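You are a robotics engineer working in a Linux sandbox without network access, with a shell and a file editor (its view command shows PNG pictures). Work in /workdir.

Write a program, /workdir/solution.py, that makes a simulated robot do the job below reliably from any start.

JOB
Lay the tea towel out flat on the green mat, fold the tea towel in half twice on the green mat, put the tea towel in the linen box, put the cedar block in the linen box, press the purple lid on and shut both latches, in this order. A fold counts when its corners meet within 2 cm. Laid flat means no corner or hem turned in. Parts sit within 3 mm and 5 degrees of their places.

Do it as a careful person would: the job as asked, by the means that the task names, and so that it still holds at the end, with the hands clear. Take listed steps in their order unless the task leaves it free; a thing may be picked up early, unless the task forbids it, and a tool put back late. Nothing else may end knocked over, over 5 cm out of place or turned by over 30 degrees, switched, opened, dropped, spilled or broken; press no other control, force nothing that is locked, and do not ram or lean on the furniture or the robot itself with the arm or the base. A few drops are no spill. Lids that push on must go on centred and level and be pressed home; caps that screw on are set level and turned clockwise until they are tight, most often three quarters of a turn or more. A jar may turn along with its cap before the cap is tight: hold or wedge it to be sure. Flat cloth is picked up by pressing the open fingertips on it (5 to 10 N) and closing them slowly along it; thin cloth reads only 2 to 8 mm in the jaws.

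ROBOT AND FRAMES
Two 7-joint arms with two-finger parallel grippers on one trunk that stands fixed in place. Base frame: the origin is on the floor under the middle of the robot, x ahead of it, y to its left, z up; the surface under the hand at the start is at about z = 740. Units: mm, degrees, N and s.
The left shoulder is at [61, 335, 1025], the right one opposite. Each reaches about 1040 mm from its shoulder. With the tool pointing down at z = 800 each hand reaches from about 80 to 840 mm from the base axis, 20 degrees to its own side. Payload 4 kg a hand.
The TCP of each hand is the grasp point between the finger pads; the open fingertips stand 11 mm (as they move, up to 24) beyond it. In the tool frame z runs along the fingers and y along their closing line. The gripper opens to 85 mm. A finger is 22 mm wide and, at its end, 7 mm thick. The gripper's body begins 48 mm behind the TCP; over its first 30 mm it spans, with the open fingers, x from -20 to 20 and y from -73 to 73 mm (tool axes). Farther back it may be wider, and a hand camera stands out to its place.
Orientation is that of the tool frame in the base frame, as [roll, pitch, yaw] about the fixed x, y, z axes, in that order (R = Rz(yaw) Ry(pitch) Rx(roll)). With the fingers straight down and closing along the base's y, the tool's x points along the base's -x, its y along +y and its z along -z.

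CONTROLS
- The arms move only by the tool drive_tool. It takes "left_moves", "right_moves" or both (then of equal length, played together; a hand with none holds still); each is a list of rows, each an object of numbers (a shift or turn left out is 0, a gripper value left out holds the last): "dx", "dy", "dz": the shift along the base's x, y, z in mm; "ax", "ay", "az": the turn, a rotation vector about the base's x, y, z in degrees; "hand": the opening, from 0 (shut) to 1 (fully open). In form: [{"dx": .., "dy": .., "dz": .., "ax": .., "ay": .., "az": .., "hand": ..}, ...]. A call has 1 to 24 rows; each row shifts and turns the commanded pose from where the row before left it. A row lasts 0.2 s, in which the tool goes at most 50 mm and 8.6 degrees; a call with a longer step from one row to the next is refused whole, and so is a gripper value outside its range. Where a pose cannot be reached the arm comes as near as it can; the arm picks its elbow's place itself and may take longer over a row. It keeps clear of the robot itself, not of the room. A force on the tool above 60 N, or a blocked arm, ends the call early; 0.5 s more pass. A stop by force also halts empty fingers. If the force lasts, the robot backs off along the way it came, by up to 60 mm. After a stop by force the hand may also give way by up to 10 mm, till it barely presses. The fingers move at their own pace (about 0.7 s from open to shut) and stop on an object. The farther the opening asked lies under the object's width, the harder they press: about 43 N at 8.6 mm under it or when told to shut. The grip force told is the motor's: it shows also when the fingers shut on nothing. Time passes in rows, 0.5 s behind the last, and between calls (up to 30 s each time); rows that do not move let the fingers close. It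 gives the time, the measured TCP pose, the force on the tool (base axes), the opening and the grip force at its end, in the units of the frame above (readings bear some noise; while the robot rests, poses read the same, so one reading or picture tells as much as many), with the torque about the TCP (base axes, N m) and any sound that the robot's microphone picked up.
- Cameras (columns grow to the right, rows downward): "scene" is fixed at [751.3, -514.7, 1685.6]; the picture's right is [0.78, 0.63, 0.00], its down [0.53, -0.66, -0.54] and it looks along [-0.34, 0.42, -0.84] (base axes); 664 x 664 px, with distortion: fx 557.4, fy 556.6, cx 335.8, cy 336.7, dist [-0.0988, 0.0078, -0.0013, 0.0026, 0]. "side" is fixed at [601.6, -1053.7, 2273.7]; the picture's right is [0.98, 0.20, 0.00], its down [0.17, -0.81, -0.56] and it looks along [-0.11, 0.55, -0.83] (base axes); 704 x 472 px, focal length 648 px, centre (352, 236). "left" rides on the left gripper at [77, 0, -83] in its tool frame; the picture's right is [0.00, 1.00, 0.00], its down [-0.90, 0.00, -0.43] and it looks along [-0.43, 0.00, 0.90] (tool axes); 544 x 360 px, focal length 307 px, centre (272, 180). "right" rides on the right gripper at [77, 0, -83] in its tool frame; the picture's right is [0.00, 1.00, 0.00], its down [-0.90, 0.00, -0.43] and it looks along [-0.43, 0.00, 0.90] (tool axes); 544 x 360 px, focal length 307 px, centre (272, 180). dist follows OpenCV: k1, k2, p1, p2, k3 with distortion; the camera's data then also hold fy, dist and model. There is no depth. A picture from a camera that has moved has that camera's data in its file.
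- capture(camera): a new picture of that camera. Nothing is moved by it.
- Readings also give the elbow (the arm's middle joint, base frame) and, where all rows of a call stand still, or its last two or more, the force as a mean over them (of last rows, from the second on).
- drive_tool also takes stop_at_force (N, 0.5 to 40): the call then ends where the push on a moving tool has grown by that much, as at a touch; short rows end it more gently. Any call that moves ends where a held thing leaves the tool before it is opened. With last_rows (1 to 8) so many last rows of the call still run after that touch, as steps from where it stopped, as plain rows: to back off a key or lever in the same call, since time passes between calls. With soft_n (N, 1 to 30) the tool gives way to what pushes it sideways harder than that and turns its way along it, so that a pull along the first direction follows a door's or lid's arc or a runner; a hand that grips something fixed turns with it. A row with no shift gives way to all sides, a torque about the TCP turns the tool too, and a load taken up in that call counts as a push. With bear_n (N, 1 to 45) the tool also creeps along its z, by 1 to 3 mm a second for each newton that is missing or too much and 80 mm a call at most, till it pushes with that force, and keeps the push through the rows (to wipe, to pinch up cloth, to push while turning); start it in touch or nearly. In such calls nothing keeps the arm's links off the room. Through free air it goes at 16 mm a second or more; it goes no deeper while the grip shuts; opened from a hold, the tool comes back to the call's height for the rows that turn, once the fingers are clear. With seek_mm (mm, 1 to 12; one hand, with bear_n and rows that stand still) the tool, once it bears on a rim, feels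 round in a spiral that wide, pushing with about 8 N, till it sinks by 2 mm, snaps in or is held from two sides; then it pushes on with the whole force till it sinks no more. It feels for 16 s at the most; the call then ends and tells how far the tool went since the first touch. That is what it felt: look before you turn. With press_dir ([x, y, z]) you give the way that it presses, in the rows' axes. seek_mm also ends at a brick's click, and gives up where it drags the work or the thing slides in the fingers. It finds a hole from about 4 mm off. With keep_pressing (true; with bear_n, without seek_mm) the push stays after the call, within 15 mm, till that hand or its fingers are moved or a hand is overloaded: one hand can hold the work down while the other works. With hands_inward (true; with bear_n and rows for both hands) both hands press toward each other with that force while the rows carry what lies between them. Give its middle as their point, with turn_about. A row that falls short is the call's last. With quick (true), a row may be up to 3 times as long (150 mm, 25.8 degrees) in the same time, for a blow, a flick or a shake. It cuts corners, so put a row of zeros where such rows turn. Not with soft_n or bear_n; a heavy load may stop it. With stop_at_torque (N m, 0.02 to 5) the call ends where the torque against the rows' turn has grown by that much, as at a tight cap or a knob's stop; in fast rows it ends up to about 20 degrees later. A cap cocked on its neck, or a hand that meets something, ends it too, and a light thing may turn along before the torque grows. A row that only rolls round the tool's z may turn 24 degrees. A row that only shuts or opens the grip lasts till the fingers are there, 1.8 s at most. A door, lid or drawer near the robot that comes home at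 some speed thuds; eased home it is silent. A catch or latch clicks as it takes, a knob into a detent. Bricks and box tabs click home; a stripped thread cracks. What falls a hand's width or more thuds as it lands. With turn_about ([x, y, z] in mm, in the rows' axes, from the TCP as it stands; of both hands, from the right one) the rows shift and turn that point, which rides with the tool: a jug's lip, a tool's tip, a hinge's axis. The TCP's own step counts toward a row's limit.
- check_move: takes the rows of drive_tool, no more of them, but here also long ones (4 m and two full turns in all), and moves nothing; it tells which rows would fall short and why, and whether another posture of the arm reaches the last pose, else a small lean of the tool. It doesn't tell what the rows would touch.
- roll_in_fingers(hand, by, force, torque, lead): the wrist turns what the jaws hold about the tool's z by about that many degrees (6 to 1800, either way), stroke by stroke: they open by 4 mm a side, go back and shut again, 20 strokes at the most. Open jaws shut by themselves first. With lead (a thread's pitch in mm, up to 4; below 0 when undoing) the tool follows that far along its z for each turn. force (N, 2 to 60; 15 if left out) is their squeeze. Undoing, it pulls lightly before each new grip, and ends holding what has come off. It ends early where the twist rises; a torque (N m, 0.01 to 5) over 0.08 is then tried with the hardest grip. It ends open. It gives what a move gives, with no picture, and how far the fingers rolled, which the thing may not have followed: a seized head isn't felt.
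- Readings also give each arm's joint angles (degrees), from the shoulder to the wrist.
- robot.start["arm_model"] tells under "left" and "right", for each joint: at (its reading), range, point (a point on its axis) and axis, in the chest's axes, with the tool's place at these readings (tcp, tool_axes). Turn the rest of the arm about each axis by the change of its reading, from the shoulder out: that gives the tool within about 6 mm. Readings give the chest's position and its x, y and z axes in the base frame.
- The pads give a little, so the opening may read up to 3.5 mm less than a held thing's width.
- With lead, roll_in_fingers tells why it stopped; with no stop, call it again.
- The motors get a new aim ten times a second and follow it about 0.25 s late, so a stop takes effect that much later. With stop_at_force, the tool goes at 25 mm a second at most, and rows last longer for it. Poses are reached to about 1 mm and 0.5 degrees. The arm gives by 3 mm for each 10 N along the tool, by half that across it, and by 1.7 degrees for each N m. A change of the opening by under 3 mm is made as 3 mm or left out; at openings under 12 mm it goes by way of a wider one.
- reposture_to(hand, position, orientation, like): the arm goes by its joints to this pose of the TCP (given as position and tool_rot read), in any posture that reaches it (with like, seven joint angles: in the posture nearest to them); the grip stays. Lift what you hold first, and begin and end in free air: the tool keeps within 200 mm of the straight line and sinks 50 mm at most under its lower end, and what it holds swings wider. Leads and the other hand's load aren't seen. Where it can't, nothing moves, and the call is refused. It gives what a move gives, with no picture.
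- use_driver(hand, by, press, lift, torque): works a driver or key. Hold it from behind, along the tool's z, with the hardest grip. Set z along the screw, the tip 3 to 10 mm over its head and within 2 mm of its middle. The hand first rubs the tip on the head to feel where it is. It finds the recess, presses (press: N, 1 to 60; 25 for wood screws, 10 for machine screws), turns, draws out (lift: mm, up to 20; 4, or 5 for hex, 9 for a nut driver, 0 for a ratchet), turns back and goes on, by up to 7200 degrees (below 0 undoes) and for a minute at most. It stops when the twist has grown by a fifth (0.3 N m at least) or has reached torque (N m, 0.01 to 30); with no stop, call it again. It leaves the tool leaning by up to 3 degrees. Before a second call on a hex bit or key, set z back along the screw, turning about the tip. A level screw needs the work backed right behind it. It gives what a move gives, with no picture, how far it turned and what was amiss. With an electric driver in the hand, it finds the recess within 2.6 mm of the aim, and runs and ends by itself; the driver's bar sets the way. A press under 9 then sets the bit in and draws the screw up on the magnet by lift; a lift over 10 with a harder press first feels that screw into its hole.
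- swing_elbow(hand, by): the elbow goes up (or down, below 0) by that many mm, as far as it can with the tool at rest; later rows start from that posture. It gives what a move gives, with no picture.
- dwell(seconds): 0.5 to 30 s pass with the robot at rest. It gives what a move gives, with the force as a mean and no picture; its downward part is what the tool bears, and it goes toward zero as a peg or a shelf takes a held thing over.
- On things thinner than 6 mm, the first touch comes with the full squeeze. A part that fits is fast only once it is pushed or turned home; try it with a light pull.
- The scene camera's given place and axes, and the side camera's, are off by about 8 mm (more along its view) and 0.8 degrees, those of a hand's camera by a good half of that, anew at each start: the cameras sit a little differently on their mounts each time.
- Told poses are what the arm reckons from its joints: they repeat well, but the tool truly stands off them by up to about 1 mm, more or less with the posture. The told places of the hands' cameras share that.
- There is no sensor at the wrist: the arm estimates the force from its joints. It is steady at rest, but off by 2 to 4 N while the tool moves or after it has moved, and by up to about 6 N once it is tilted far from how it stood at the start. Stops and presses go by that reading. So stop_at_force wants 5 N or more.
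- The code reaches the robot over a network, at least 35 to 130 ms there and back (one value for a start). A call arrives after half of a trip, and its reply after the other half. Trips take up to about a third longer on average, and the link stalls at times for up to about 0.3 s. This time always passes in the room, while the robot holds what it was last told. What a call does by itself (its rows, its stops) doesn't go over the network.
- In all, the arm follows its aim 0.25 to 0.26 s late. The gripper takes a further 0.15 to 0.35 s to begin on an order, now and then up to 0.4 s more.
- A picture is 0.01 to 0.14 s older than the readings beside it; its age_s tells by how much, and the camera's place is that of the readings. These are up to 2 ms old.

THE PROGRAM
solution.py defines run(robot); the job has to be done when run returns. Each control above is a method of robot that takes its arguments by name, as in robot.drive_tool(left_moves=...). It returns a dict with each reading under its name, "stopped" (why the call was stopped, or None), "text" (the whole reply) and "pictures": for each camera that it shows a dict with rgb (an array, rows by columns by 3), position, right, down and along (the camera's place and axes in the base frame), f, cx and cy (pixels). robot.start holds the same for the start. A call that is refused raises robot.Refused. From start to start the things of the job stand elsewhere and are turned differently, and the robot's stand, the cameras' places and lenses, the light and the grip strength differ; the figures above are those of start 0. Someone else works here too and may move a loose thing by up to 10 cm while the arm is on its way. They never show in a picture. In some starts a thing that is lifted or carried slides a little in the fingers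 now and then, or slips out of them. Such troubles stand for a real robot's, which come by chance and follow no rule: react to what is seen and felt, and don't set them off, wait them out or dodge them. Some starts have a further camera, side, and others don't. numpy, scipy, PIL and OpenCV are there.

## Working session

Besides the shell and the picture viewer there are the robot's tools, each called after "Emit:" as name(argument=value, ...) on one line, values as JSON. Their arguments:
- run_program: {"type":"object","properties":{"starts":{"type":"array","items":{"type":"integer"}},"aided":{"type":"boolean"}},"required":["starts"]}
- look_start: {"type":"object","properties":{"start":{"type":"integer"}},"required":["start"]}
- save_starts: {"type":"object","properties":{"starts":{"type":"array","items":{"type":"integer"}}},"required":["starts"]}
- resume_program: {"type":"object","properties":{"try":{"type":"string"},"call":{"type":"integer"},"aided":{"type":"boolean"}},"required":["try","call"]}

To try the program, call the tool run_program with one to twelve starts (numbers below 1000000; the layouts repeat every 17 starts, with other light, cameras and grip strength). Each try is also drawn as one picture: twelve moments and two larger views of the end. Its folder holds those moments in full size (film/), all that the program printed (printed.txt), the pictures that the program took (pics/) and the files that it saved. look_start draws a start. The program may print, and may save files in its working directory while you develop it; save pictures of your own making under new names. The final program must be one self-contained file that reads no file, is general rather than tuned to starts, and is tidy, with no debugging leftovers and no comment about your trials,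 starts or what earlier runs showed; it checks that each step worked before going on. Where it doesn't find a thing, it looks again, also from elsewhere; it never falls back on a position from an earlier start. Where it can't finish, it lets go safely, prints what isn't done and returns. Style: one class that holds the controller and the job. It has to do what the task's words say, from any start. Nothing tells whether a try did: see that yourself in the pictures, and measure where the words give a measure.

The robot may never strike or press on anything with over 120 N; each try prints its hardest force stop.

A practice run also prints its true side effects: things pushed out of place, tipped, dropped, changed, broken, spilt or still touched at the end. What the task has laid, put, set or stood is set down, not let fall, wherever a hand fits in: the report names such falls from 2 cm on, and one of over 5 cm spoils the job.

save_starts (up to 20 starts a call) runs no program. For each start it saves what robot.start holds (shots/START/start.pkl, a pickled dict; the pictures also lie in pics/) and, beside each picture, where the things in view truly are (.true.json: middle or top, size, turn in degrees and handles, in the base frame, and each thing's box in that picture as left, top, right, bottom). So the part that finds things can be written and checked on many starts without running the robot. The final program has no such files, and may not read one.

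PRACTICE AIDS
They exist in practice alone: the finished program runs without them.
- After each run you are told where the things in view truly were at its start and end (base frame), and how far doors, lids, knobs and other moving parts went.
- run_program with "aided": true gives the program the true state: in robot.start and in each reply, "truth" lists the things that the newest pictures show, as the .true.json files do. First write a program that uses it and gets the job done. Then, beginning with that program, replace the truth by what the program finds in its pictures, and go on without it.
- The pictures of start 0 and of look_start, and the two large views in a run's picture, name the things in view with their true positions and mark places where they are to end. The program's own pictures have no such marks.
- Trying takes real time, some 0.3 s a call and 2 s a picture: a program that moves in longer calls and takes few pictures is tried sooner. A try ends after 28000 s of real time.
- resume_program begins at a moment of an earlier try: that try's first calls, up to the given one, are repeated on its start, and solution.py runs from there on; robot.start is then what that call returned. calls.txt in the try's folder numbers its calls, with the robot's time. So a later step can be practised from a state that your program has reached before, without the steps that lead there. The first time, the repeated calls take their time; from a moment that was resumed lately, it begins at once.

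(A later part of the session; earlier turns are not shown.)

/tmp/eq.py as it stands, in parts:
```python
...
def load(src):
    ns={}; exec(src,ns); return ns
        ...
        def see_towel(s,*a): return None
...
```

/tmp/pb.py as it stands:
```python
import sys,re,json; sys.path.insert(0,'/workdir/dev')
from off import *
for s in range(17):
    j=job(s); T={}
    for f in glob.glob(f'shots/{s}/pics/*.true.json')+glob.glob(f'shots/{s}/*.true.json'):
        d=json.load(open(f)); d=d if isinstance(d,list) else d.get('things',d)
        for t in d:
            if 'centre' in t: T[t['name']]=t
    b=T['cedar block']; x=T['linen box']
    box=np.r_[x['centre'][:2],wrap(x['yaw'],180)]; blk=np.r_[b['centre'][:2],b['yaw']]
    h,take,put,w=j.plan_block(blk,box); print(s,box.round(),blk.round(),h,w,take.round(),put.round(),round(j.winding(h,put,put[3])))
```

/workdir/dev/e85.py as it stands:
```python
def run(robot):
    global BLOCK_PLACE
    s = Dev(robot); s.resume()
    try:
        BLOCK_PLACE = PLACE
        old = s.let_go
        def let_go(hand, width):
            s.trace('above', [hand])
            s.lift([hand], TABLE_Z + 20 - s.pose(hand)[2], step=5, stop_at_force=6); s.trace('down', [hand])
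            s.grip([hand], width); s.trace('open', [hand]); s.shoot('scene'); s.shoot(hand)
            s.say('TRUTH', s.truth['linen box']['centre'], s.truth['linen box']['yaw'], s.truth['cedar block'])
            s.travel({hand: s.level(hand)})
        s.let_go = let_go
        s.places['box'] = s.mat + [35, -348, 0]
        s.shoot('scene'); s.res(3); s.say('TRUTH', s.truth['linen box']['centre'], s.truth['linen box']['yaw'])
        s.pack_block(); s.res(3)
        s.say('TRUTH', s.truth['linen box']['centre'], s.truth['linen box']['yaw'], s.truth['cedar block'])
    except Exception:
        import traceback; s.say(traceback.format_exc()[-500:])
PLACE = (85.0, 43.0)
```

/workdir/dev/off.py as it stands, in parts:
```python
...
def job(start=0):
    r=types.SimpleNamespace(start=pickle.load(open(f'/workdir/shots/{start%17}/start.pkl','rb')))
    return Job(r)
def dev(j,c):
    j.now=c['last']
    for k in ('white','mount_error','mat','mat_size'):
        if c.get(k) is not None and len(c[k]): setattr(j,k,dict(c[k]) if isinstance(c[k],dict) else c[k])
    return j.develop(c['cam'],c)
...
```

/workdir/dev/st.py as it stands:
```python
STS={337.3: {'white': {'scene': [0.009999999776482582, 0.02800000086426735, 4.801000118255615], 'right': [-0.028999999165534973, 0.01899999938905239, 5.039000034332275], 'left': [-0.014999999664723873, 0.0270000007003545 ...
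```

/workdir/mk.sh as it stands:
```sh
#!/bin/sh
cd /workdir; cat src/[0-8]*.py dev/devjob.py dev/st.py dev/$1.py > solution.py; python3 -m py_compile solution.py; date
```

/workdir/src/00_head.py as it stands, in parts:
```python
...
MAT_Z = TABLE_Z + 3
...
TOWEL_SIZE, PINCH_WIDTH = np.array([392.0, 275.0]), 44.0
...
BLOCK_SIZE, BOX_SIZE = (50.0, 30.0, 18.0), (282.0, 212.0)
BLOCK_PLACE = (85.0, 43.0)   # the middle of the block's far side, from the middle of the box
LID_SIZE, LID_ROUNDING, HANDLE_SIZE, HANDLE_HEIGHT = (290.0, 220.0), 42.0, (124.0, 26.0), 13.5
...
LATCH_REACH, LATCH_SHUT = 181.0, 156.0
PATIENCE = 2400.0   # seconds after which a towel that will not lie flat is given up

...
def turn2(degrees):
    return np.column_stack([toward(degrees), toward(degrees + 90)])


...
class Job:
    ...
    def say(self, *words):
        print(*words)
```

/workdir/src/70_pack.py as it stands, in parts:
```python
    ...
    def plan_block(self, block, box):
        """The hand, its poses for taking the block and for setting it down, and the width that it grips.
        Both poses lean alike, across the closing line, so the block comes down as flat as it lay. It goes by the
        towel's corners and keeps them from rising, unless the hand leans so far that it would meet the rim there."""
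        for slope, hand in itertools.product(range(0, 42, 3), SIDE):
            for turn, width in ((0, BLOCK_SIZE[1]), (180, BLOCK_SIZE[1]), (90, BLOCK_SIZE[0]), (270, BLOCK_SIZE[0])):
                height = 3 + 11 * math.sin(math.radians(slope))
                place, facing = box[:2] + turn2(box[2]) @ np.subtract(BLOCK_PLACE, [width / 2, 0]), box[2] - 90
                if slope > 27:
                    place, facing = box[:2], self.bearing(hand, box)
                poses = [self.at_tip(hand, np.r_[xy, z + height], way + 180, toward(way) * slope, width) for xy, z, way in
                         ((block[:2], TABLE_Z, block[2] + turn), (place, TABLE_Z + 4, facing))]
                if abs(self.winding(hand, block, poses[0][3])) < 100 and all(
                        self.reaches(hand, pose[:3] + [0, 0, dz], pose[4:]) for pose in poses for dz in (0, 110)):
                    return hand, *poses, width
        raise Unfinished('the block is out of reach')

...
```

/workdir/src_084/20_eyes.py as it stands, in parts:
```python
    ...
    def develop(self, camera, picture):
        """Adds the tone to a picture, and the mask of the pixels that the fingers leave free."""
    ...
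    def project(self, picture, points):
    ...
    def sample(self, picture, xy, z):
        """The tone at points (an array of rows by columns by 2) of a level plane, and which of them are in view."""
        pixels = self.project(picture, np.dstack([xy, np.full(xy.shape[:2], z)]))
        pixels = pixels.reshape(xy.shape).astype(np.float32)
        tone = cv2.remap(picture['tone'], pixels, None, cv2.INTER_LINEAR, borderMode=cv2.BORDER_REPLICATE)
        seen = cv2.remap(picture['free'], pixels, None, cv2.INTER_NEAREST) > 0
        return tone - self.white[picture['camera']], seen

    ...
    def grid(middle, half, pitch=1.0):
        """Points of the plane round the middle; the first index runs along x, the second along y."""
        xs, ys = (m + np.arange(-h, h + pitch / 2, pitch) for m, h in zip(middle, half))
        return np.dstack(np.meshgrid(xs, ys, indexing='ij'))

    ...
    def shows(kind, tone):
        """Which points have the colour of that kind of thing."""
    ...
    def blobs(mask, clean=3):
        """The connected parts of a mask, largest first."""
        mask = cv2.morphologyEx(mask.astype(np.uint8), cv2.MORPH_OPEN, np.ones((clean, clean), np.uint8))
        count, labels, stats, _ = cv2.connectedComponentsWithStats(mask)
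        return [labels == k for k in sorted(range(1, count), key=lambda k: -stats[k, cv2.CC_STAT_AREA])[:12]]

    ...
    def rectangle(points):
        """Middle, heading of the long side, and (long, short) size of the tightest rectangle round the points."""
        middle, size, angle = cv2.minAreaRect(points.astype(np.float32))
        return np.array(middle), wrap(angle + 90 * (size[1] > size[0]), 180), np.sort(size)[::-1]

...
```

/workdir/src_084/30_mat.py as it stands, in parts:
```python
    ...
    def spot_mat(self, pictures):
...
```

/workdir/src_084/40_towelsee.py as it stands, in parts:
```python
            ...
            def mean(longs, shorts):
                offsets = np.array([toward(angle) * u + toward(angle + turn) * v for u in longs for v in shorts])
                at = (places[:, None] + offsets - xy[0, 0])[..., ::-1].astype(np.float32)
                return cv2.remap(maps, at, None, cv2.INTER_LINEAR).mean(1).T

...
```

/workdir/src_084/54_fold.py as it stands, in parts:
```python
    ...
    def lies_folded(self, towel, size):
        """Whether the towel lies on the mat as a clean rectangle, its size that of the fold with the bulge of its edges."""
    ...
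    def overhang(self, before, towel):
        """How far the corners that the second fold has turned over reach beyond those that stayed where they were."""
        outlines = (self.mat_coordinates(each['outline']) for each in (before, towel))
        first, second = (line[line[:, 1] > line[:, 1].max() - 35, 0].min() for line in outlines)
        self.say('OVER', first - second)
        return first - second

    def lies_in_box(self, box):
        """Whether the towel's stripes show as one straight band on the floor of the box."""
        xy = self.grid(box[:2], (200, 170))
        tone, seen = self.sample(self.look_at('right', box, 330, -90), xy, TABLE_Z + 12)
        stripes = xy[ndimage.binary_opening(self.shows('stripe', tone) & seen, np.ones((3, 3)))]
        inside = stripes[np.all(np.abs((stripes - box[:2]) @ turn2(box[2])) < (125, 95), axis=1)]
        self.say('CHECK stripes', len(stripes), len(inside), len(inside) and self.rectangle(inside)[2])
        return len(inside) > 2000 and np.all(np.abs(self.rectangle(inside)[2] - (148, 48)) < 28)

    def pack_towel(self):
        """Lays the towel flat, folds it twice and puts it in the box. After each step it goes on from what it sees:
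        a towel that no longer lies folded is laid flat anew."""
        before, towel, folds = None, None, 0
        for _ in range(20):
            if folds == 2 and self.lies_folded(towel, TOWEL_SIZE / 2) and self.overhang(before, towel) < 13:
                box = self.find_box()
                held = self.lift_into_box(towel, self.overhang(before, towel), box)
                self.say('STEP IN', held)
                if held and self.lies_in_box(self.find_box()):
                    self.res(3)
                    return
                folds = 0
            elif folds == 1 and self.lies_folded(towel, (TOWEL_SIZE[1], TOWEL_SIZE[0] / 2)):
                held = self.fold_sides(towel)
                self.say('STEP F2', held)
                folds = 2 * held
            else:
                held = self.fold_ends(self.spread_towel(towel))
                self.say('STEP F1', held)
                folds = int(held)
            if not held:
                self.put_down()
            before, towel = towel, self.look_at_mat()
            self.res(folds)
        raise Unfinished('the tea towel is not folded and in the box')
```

```bash
cd /workdir; cut -c1-260 runs/085_start143/log.txt; python3 - <<'E'
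import pickle,glob,cv2,numpy as np
fs=sorted(glob.glob('runs/085_start143/c0*.pkl')); ims=[]
for f in fs[-3:]:
    c=pickle.load(open(f,'rb')); im=c['rgb']
    if c['cam']=='scene':
        import sys; sys.path.insert(0,'dev'); from vis import project
        u,v=project(c,[[470,-340,790]])[0].astype(int); im=np.pad(im,((200,200),(200,200),(0,0)))[v+120:v+280,u+80:u+320]
    ims.append(cv2.resize(im,(544,360),interpolation=cv2.INTER_CUBIC))
cv2.imwrite('/tmp/z.png',np.hstack(ims)[...,::-1])
E
```

```text
[338s 0r] resumed 083_start143:41
[338s 1r] cap 1 scene run [[528,-294,746],[528,-300,744],[527,-304,761],[530,-290,748]] 0.3 761.0
[338s 1r] RES3 [6.3, 19.3, 4.9, 17.5, 19.3]
[338s 1r] TRUTH [425.0, -368.0, 775.0] -180.0
[339s 3r] cap 2 right look_at [[528,-294,746],[528,-300,744],[527,-304,761],[530,-290,748]] 0.3 761.0
[346s 12r] cap 3 left look_at [[528,-294,746],[528,-300,744],[527,-304,761],[530,-290,748]] 0.3 761.0
[347s 13r] unwind left [-35.9, -29.3, -12.6, 124.0, -17.5, 61.8, 26.2] [0.029344826890290655, 25, 0, 100, 0, 70, np.float64(-0.7346378673107097)]
[350s 17r] unwound [-7.9, 16.1, -8.9, 102.7, 2.8, 61.3, -2.8]
[351s 20r] cap 4 left look_at [[528,-294,746],[528,-300,744],[527,-304,761],[530,-290,748]] 0.3 761.0
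[355s 26r] cap 5 left take_block [[528,-294,746],[528,-300,744],[527,-304,761],[530,-290,748]] 0.3 761.0
[359s 32r] block L [563,343,791,172,18,-2] z=791.4 F=[0.4,-1.7,-0.6] w=49.9 g=40 j=[-8,37,-7,113,4,11,7] 
[365s 39r] above L [484,-319,816,90,0,-18] z=815.6 F=[-0.9,1.3,-1.4] w=49.9 g=40 j=[46,70,-26,33,16,64,32] 
[368s 51r] down L [486,-320,773,90,0,-18] z=773.4 F=[-0.8,0.0,2.5] w=49.9 g=40 j=[46,73,-26,35,16,59,32] in row 12 (left hand): the force
[369s 58r] open L [484,-319,772,90,0,-18] z=772.2 F=[-0.4,0.7,0.7] w=63.5 g=0 j=[45,73,-26,36,16,58,32] 
[369s 60r] cap 6 scene let_go [[523,-292,746],[523,-298,744],[525,-302,756],[524,-287,748]] 0.3 763.0
[369s 62r] cap 7 left let_go [[523,-292,746],[523,-298,744],[525,-302,756],[524,-287,748]] 0.3 763.0
[369s 62r] TRUTH [425.0, -368.0, 775.0] -180.0 {'name': 'cedar block', 'centre': [485.0, -328.0, 757.0], 'size': [50.0, 30.0, 18.0], 'yaw': -179.0, 'tilt': 6, 'foot_top_z': [746.0, 768.0]}
[376s 73r] cap 8 right look_at [[523,-292,746],[523,-298,744],[525,-302,756],[524,-287,748]] 0.3 763.0
[376s 73r] RES3 [6.3, 17.0, 5.5, 12.8, 17.0]
[376s 73r] TRUTH [425.0, -368.0, 775.0] -180.0 {'name': 'cedar block', 'centre': [485.0, -328.0, 757.0], 'size': [50.0, 30.0, 18.0], 'yaw': -179.0, 'tilt': 6, 'foot_top_z': [746.0, 768.0]}
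```

View /tmp/z.png

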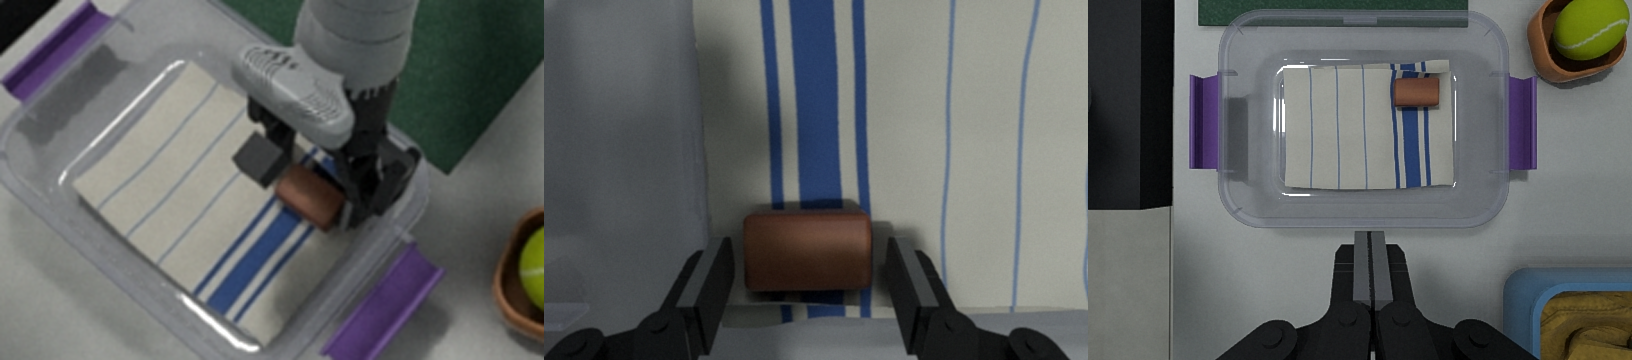

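```bash
cd /workdir && cat > /tmp/band.py <<'E'
import sys,re,json; sys.path.insert(0,'/workdir/dev')
from off import *
def feat(j,p,mid):
    xy=j.grid(mid,(170,230),0.5); tone,seen=j.sample(p,xy,MAT_Z+6)
    m=j.shows('stripe',tone)&seen
    wide=j.blobs(m,13)
    if not wide: return None
    m=wide[0]; rows=np.flatnonzero(m.any(1)); rows=rows[4:-4]
    c=np.array([np.flatnonzero(m[r])[[0,-1]].mean() for r in rows])/2; x=rows/2-rows[0]/2
    fit=np.polyfit(x[x>60],c[x>60],1); dev=c-np.polyval(fit,x)
    t=j.see_towel(p,j.mat[:2],(230,290))
    return np.round([np.ptp(dev[x<70]),dev[x<70].min(),dev[x<70].max(),*j.rectangle(t['stripes'])[2],*j.rectangle(t['outline'])[2],*j.rectangle(xy[m])[2]],1).tolist()
for s,a,b,c in json.load(open('/tmp/rows.json')):
    j=job(s); pic=json.load(open(b[:-4]+'.json')); pic={k:np.array(v) if isinstance(v,list) else v for k,v in pic.items()}; pic['rgb']=cv2.imread(b)[...,::-1]
    P=[j.develop(k,v) for k,v in j.robot.start['pictures'].items()]; j.mat=j.spot_mat(P); j.white={}
    p=j.develop('x',pic); print(s,feat(j,p,j.mat[:2]))
for d in sorted(glob.glob('runs/083_start*')+glob.glob('runs/077_start*')):
    L=open(d+'/log.txt').read().split('\n'); s=int(d.split('start')[1]); j=job(s)
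    for i,l in enumerate(L):
        if 'RES2' in l:
            n=int(re.search(r'cap (\d+)',L[i-1])[1]); c=pickle.load(open(f'{d}/c{n:03d}.pkl','rb')); p=dev(j,c)
            print(s,feat(j,p,j.mat[:2]),l.split('RES2')[1],[x.split(',')[-1] for x in L[i:i+70] if 'RES3' in x])
E
python3 /tmp/band.py; sed -i 's/^PLACE = .*/PLACE = (90.0, 55.0)/' dev/e85.py; ./mk.sh e85
```

```text
155 [4.7, -4.7, 0.0, 145.5, 41.9, 209.0, 146.0, 144.2, 18.7]
156 [2.9, -2.7, 0.2, 140.3, 40.9, 202.0, 141.1, 139.9, 17.4]
157 [3.6, -3.4, 0.2, 141.7, 40.0, 202.0, 142.7, 141.6, 17.6]
158 [3.5, -3.5, -0.0, 143.3, 28.2, 207.0, 144.0, 142.3, 17.1]
159 [4.4, -3.8, 0.6, 139.0, 42.0, 204.8, 140.9, 139.5, 17.9]
160 [2.5, -0.3, 2.2, 146.0, 40.0, 209.0, 147.0, 145.5, 17.0]
161 [2.3, -1.4, 0.9, 142.1, 26.4, 206.0, 144.0, 142.1, 16.0]
162 [2.4, -1.7, 0.8, 141.0, 40.0, 203.0, 142.0, 140.6, 16.7]
163 [2.6, -2.3, 0.3, 143.1, 41.1, 204.1, 144.2, 142.9, 17.6]
164 [3.8, -3.8, -0.0, 144.3, 43.2, 206.2, 145.0, 142.7, 19.4]
165 [8.9, -5.4, 3.4, 144.4, 21.8, 206.3, 145.5, 144.2, 21.3]
166 [2.7, -1.6, 1.1, 139.3, 15.9, 204.0, 141.0, 140.2, 16.0]
131 [2.9, -3.0, -0.1, 143.0, 41.0, 205.1, 144.7, 142.1, 17.5]  [2.2, 7.3, 7.5, 7.5, 9.4] []
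132 [3.9, -1.5, 2.4, 140.0, 43.0, 203.2, 142.8, 139.5, 19.0]  [5.1, 25.1, 7.3, 27.0, 29.8] [' 23.6]']
133 [2.2, -0.5, 1.7, 140.3, 40.2, 206.0, 141.0, 140.3, 16.8]  [3.7, 5.7, 8.0, 11.2, 11.2] []
134 [6.4, -0.2, 6.1, 144.0, 42.4, 205.6, 146.2, 143.2, 19.5]  [1.7, 9.6, 5.1, 7.6, 9.6] []
135 [2.9, -2.9, -0.1, 140.1, 16.3, 207.0, 143.0, 140.0, 15.9]  [5.2, 3.5, 5.2, 10.0, 10.0] [' 15.3]']
136 [2.7, -2.1, 0.6, 140.3, 40.1, 208.0, 140.0, 139.8, 17.0]  [5.4, 22.7, 25.5, 9.5, 25.9] []
137 [2.2, 0.3, 2.5, 142.0, 41.6, 202.0, 142.0, 141.7, 17.9]  [2.2, 8.5, 13.0, 20.4, 20.4] [' 25.3]']
138 [3.6, -3.2, 0.3, 142.8, 40.8, 207.4, 145.3, 141.3, 17.7]  [2.4, 7.9, 10.7, 7.3, 11.6] []
139 [3.0, -2.9, 0.0, 141.8, 37.6, 204.1, 146.3, 141.7, 16.8]  [4.7, 6.8, 3.5, 6.8, 7.1] [' 21.0]']
140 [2.5, -2.5, -0.0, 141.0, 38.0, 207.0, 143.0, 141.0, 16.3]  [6.4, 5.7, 8.1, 9.4, 12.7] []
141 [2.7, -2.6, 0.1, 140.0, 41.0, 203.0, 141.0, 139.5, 17.4]  [5.1, 15.3, 8.3, 18.6, 18.6] [' 10.6]']
142 [4.3, -4.0, 0.3, 142.0, 40.6, 206.1, 143.5, 141.5, 18.2]  [4.6, 8.3, 6.7, 7.3, 8.7] []
143 [5.0, -4.7, 0.2, 142.9, 17.9, 206.0, 145.0, 142.4, 17.5]  [5.1, 14.2, 11.2, 14.9, 17.1] [' 19.3]']
144 [5.9, -0.9, 5.0, 141.0, 44.0, 201.0, 142.0, 141.6, 21.5]  [3.7, 9.4, 11.4, 11.6, 12.7] [' 16.4]']
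145 [6.0, -4.8, 1.2, 143.6, 41.6, 202.2, 144.3, 143.7, 20.7]  [4.1, 7.5, 9.5, 12.2, 12.4] [' 12.1]']
146 [4.1, -3.2, 0.9, 142.3, 38.3, 204.0, 143.0, 141.6, 17.6]  [3.3, 14.4, 7.5, 11.8, 14.4] [' 17.3]']
147 [1.9, -2.0, -0.1, 142.1, 39.6, 204.9, 144.5, 142.0, 16.0]  [3.3, 9.6, 10.3, 11.0, 11.0] [' 10.2]']
148 [6.0, -2.5, 3.5, 143.0, 19.0, 204.0, 144.0, 142.5, 19.0]  [3.0, 13.0, 9.5, 10.5, 13.0] [' 16.9]']
149 [5.5, -3.5, 2.0, 142.1, 40.7, 203.1, 143.9, 142.2, 19.7]  [4.6, 9.4, 14.9, 11.7, 14.9] [' 11.4]']
150 [6.9, -3.5, 3.4, 144.5, 44.8, 203.0, 144.7, 144.4, 21.4]  [4.2, 11.4, 11.5, 13.6, 15.8] [' 13.0]']
151 [1.8, -1.3, 0.5, 143.3, 39.5, 205.0, 144.0, 143.3, 16.6]  [3.7, 13.5, 10.2, 12.7, 13.5] [' 17.4]']
152 [2.9, -2.6, 0.3, 142.6, 41.1, 206.0, 142.0, 141.5, 18.2]  [4.4, 10.5, 15.8, 13.5, 15.8] []
153 [4.8, 0.1, 5.0, 137.8, 41.7, 203.2, 145.5, 136.9, 18.5]  [2.2, 19.9, 17.5, 9.5, 19.9] []
154 [5.0, -5.1, -0.0, 142.0, 42.0, 205.4, 142.6, 140.6, 18.7]  [1.7, 16.2, 15.1, 9.8, 16.2] [' 17.9]']
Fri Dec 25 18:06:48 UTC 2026
```

Emit:
resume_program(try="083_start143", call=167, aided=true)

```text
start 143: the program ran to its end; ended at 381 s after 26 calls; force stops 0; side effects: none; picture: runs/086_start143/film.png
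truly, at the start (base frame, mm): tea towel middle [682.0, -51.0, 761.0], its own corners [[666.0, 73.0, 742.0], [637.0, -73.0, 741.0], [721.0, -180.0, 741.0], [779.0, 17.0, 741.0]], 25% lying open; green mat top [390.0, -20.0, 743.0], turned -90.0 degrees; linen box top [425.0, -368.0, 744.0], turned -180.0 degrees; cedar block middle [571.0, 340.0, 749.0], turned -98.0 degrees; linen box lid middle [390.0, 338.0, 749.0], turned -180.0 degrees; linen box middle [425.0, -368.0, 775.0], turned -180.0 degrees; linen box right latch middle [262.0, -368.0, 784.0], turned to 118.0 degrees (shut 0.0, open 120.0); linen box left latch middle [589.0, -368.0, 784.0], turned to 118.0 degrees (shut 0.0, open 120.0); tennis ball middle [667.0, -262.0, 778.0], turned 104.0 degrees; ball dish middle [667.0, -262.0, 755.0], turned -76.0 degrees
truly, at the end (base frame, mm): tea towel middle [442.0, -359.0, 747.0], its own corners [[532.0, -290.0, 746.0], [533.0, -297.0, 744.0], [532.0, -300.0, 751.0], [534.0, -286.0, 748.0]], 26% lying open; green mat top [390.0, -20.0, 743.0], turned -90.0 degrees; linen box top [430.0, -365.0, 744.0], turned -180.0 degrees; cedar block middle [501.0, -313.0, 759.0], turned 90.0 degrees; linen box lid middle [396.0, 339.0, 749.0], turned -180.0 degrees; linen box middle [430.0, -365.0, 775.0], turned -180.0 degrees; pawn middle [395.0, 727.0, 760.0], turned -83.0 degrees; die middle [452.0, 727.0, 751.0], turned -85.0 degrees; dice shaker middle [515.0, 727.0, 760.0], turned -87.0 degrees; linen box right latch middle [266.0, -366.0, 784.0], turned to 118.5 degrees (shut 0.0, open 120.0); linen box left latch middle [593.0, -363.0, 784.0], turned to 118.4 degrees (shut 0.0, open 120.0); counter tub middle [452.0, 783.0, 757.0], turned -92.0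 degrees; pawn middle [395.0, 783.0, 760.0], turned -97.0 degrees; card pack middle [512.0, 815.0, 761.0], turned -94.0 degrees; counter tub middle [452.0, 839.0, 757.0], turned -93.0 degrees; wooden insert middle [635.0, 795.0, 759.0], turned -91.0 degrees
truly, parts that move: linen box right latch turns from 0 (shut) to 120 (open) degrees: 118 at the start, 118 to 118.5 on the way, 118.5 at the end; linen box left latch turns from 0 (shut) to 120 (open) degrees: 118 at the start, 118 to 118.4 on the way, 118.4 at the end
```

```bash
cd /workdir; grep -E "above|down|open|RES|TRUTH|let_go|NOTE" runs/086_start143/log.txt | cut -c1-220
```

```text
[338s 1r] RES3 [6.3, 19.3, 4.9, 17.5, 19.3]
[338s 1r] TRUTH [425.0, -368.0, 775.0] -180.0
[369s 45r] above L [500,-307,818,90,0,-18] z=818.3 F=[-0.2,0.5,-0.1] w=30.1 g=41 j=[43,70,-28,34,17,63,33] 
[372s 52r] down L [499,-307,783,90,0,-18] z=782.9 F=[-0.1,0.9,-1.4] w=30.1 g=41 j=[43,72,-28,36,17,59,33] in row 9 (left hand): the force 
[373s 57r] open L [499,-307,783,90,0,-18] z=783.0 F=[1.3,-0.6,-0.5] w=43.7 g=0 j=[43,72,-28,36,17,59,33] 
[373s 59r] cap 6 scene let_go [[532,-290,746],[533,-297,744],[532,-300,751],[534,-286,748]] 0.3 758.0
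[373s 59r] cap 7 left let_go [[532,-290,746],[533,-297,744],[532,-300,751],[534,-286,748]] 0.3 758.0
[373s 59r] TRUTH [430.0, -365.0, 775.0] -180.0 {'name': 'cedar block', 'centre': [501.0, -313.0, 759.0], 'size': [50.0, 30.0, 18.0], 'yaw': 90.0, 'tilt': 1, 'foot_top_z': [749.0, 768.0]}
[381s 68r] RES3 [7.3, 14.5, 4.9, 7.7, 14.5]
[381s 68r] TRUTH [430.0, -365.0, 775.0] -180.0 {'name': 'cedar block', 'centre': [501.0, -313.0, 759.0], 'size': [50.0, 30.0, 18.0], 'yaw': 90.0, 'tilt': 1, 'foot_top_z': [749.0, 768.0]}
```

```bash
cd /workdir && python3 - <<'E'
p='src/70_pack.py'; s=open(p).read()
s=s.replace("""                place, facing = box[:2] + turn2(box[2]) @ np.subtract(BLOCK_PLACE, [width / 2, 0]), box[2] - 90
""","""                place, facing = box[:2] + turn2(box[2]) @ [77 - width / 3, min(50, 68 - slope)], box[2] - 90
""")
open(p,'w').write(s)
p='src/00_head.py'; s=open(p).read()
s=''.join(l for l in s.splitlines(True) if not l.startswith('BLOCK_PLACE')).replace('PATIENCE = 2400.0','PATIENCE = 1400.0'); open(p,'w').write(s)
p='src/54_fold.py'; s=open(p).read()
s=s.replace('''    def lies_in_box(self, box):''','''    def is_rucked(self, towel):
        """Whether the broad stripe bends near the corners, as it does where the top layer has bunched up."""
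        for band in self.blobs(self.shows('stripe', towel['tone']) & towel['cloth'], 7)[:1]:
            middles = np.array([np.flatnonzero(row)[[0, -1]].mean() for row in band[band.any(1)][2:-2]])
            along = np.arange(len(middles))
            if len(middles) > 90:
                off = middles - np.polyval(np.polyfit(along[60:], middles[60:], 1), along)
                self.say('BEND', np.ptp(off[:70]))
                return np.ptp(off[:70]) > 7.8
        return False

    def lies_in_box(self, box):''')
s=s.replace('''            if folds == 2 and self.lies_folded(towel, TOWEL_SIZE / 2) and self.overhang(before, towel) < 13:
''','''            if (folds == 2 and self.lies_folded(towel, TOWEL_SIZE / 2) and self.overhang(before, towel) < 13
                    and not self.is_rucked(towel)):
''')
open(p,'w').write(s)
s=open('/tmp/band.py').read()
s=s.replace("    return np.round([np.ptp","    j.say=lambda *a:print(np.round(a[1],1),end=' ')\n    return bool(j.is_rucked(t))\n    return np.round([np.ptp")
open('/tmp/band2.py','w').write(s)
E
python3 /tmp/band2.py | cut -c1-18 | tr '\n' '|'; echo; python3 /tmp/pb.py | sed 's/.*\] left//' | cut -c1-100 | sed -n '1p;5p;6p;7p;15p'; python3 dev/strip.py solution.py; python3 -m py_compile solution.py && diff final_084.py solution.py; cp solution.py final_087.py; rm -rf src_087; cp -r src src_087
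```

```text
4.8 155 False|2.4 156 False|3.6 157 False|2.9 158 False|4.7 159 False|2.9 160 False|2.8 161 False|2.2 162 False|2.9 163 False|3.4 164 False|8.9 165 True|2.9 166 False|2.4 131 False  [2.|4.2 132 False  [5.|2.2 133 False  [3.|6.5 134 False  [1.|3.2 135 False  [5.|2.8 136 False  [5.|2.3 137 False  [2.|3.2 138 False  [2.|3.2 139 False  [4.|2.6 140 False  [6.|3.1 141 False  [5.|4.7 142 False  [4.|5.3 143 False  [5.|6.0 144 False  [3.|5.7 145 False  [4.|4.1 146 False  [3.|2.2 147 False  [3.|6.3 148 False  [3.|5.3 149 False  [4.|6.9 150 False  [4.|1.8 151 False  [3.|3.6 152 False  [4.|4.7 153 False  [2.|4.8 154 False  [1.|
 30.0 [657. 215. 768. 204.  16.   7.] [ 492. -311.  772.   90.    0.  -18.] -29
 50.0 [717. 333. 765. 193.   9.   2.] [ 485. -265.  769.   90.    0.   -9.] -30
 50.0 [737. 438. 766. 197.  26.   8.] [ 585. -268.  770.   90.    0.  -27.] -36
 30.0 [775. 122. 768. 177.  18.  -1.] [ 492. -311.  772.   90.    0.  -18.] -29
 30.0 [670. 320. 769. 175.  30.  -3.] [ 519. -358.  773.  123.   17.  -25.] 5
unused: []
long: [] 1719
30c30
< PATIENCE = 2400.0   # seconds after which a towel that will not lie flat is given up
---
> PATIENCE = 1400.0   # seconds after which a towel that will not lie flat is given up
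1240a1241,1250
>     def is_rucked(self, towel):
>         """Whether the broad stripe bends near the corners, as it does where the top layer has bunched up."""
>         for band in self.blobs(self.shows('stripe', towel['tone']) & towel['cloth'], 7)[:1]:
>             middles = np.array([np.flatnonzero(row)[[0, -1]].mean() for row in band[band.any(1)][2:-2]])
>             along = np.arange(len(middles))
>             if len(middles) > 90:
>                 off = middles - np.polyval(np.polyfit(along[60:], middles[60:], 1), along)
>                 return np.ptp(off[:70]) > 7.8
>         return False
> 
1254c1264,1265
<             if folds == 2 and self.lies_folded(towel, TOWEL_SIZE / 2) and self.overhang(before, towel) < 13:
---
>             if (folds == 2 and self.lies_folded(towel, TOWEL_SIZE / 2) and self.overhang(before, towel) < 13
>                     and not self.is_rucked(towel)):
1414c1425,1426
<         Both poses lean alike, across the closing line, so the block comes down as flat as it lay."""
---
>         Both poses lean alike, across the closing line, so the block comes down as flat as it lay. It goes by the
>         towel's corners and keeps them from rising, unless the hand leans so far that it would meet the rim there."""
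1417a1430,1432
>                 place, facing = box[:2] + turn2(box[2]) @ [77 - width / 3, min(50, 68 - slope)], box[2] - 90
>                 if slope > 27:
>                     place, facing = box[:2], self.bearing(hand, box)
1419c1434
<                          ((block[:2], TABLE_Z, block[2] + turn), (box[:2], TABLE_Z + 4, self.bearing(hand, box)))]
---
>                          ((block[:2], TABLE_Z, block[2] + turn), (place, TABLE_Z + 4, facing))]
```

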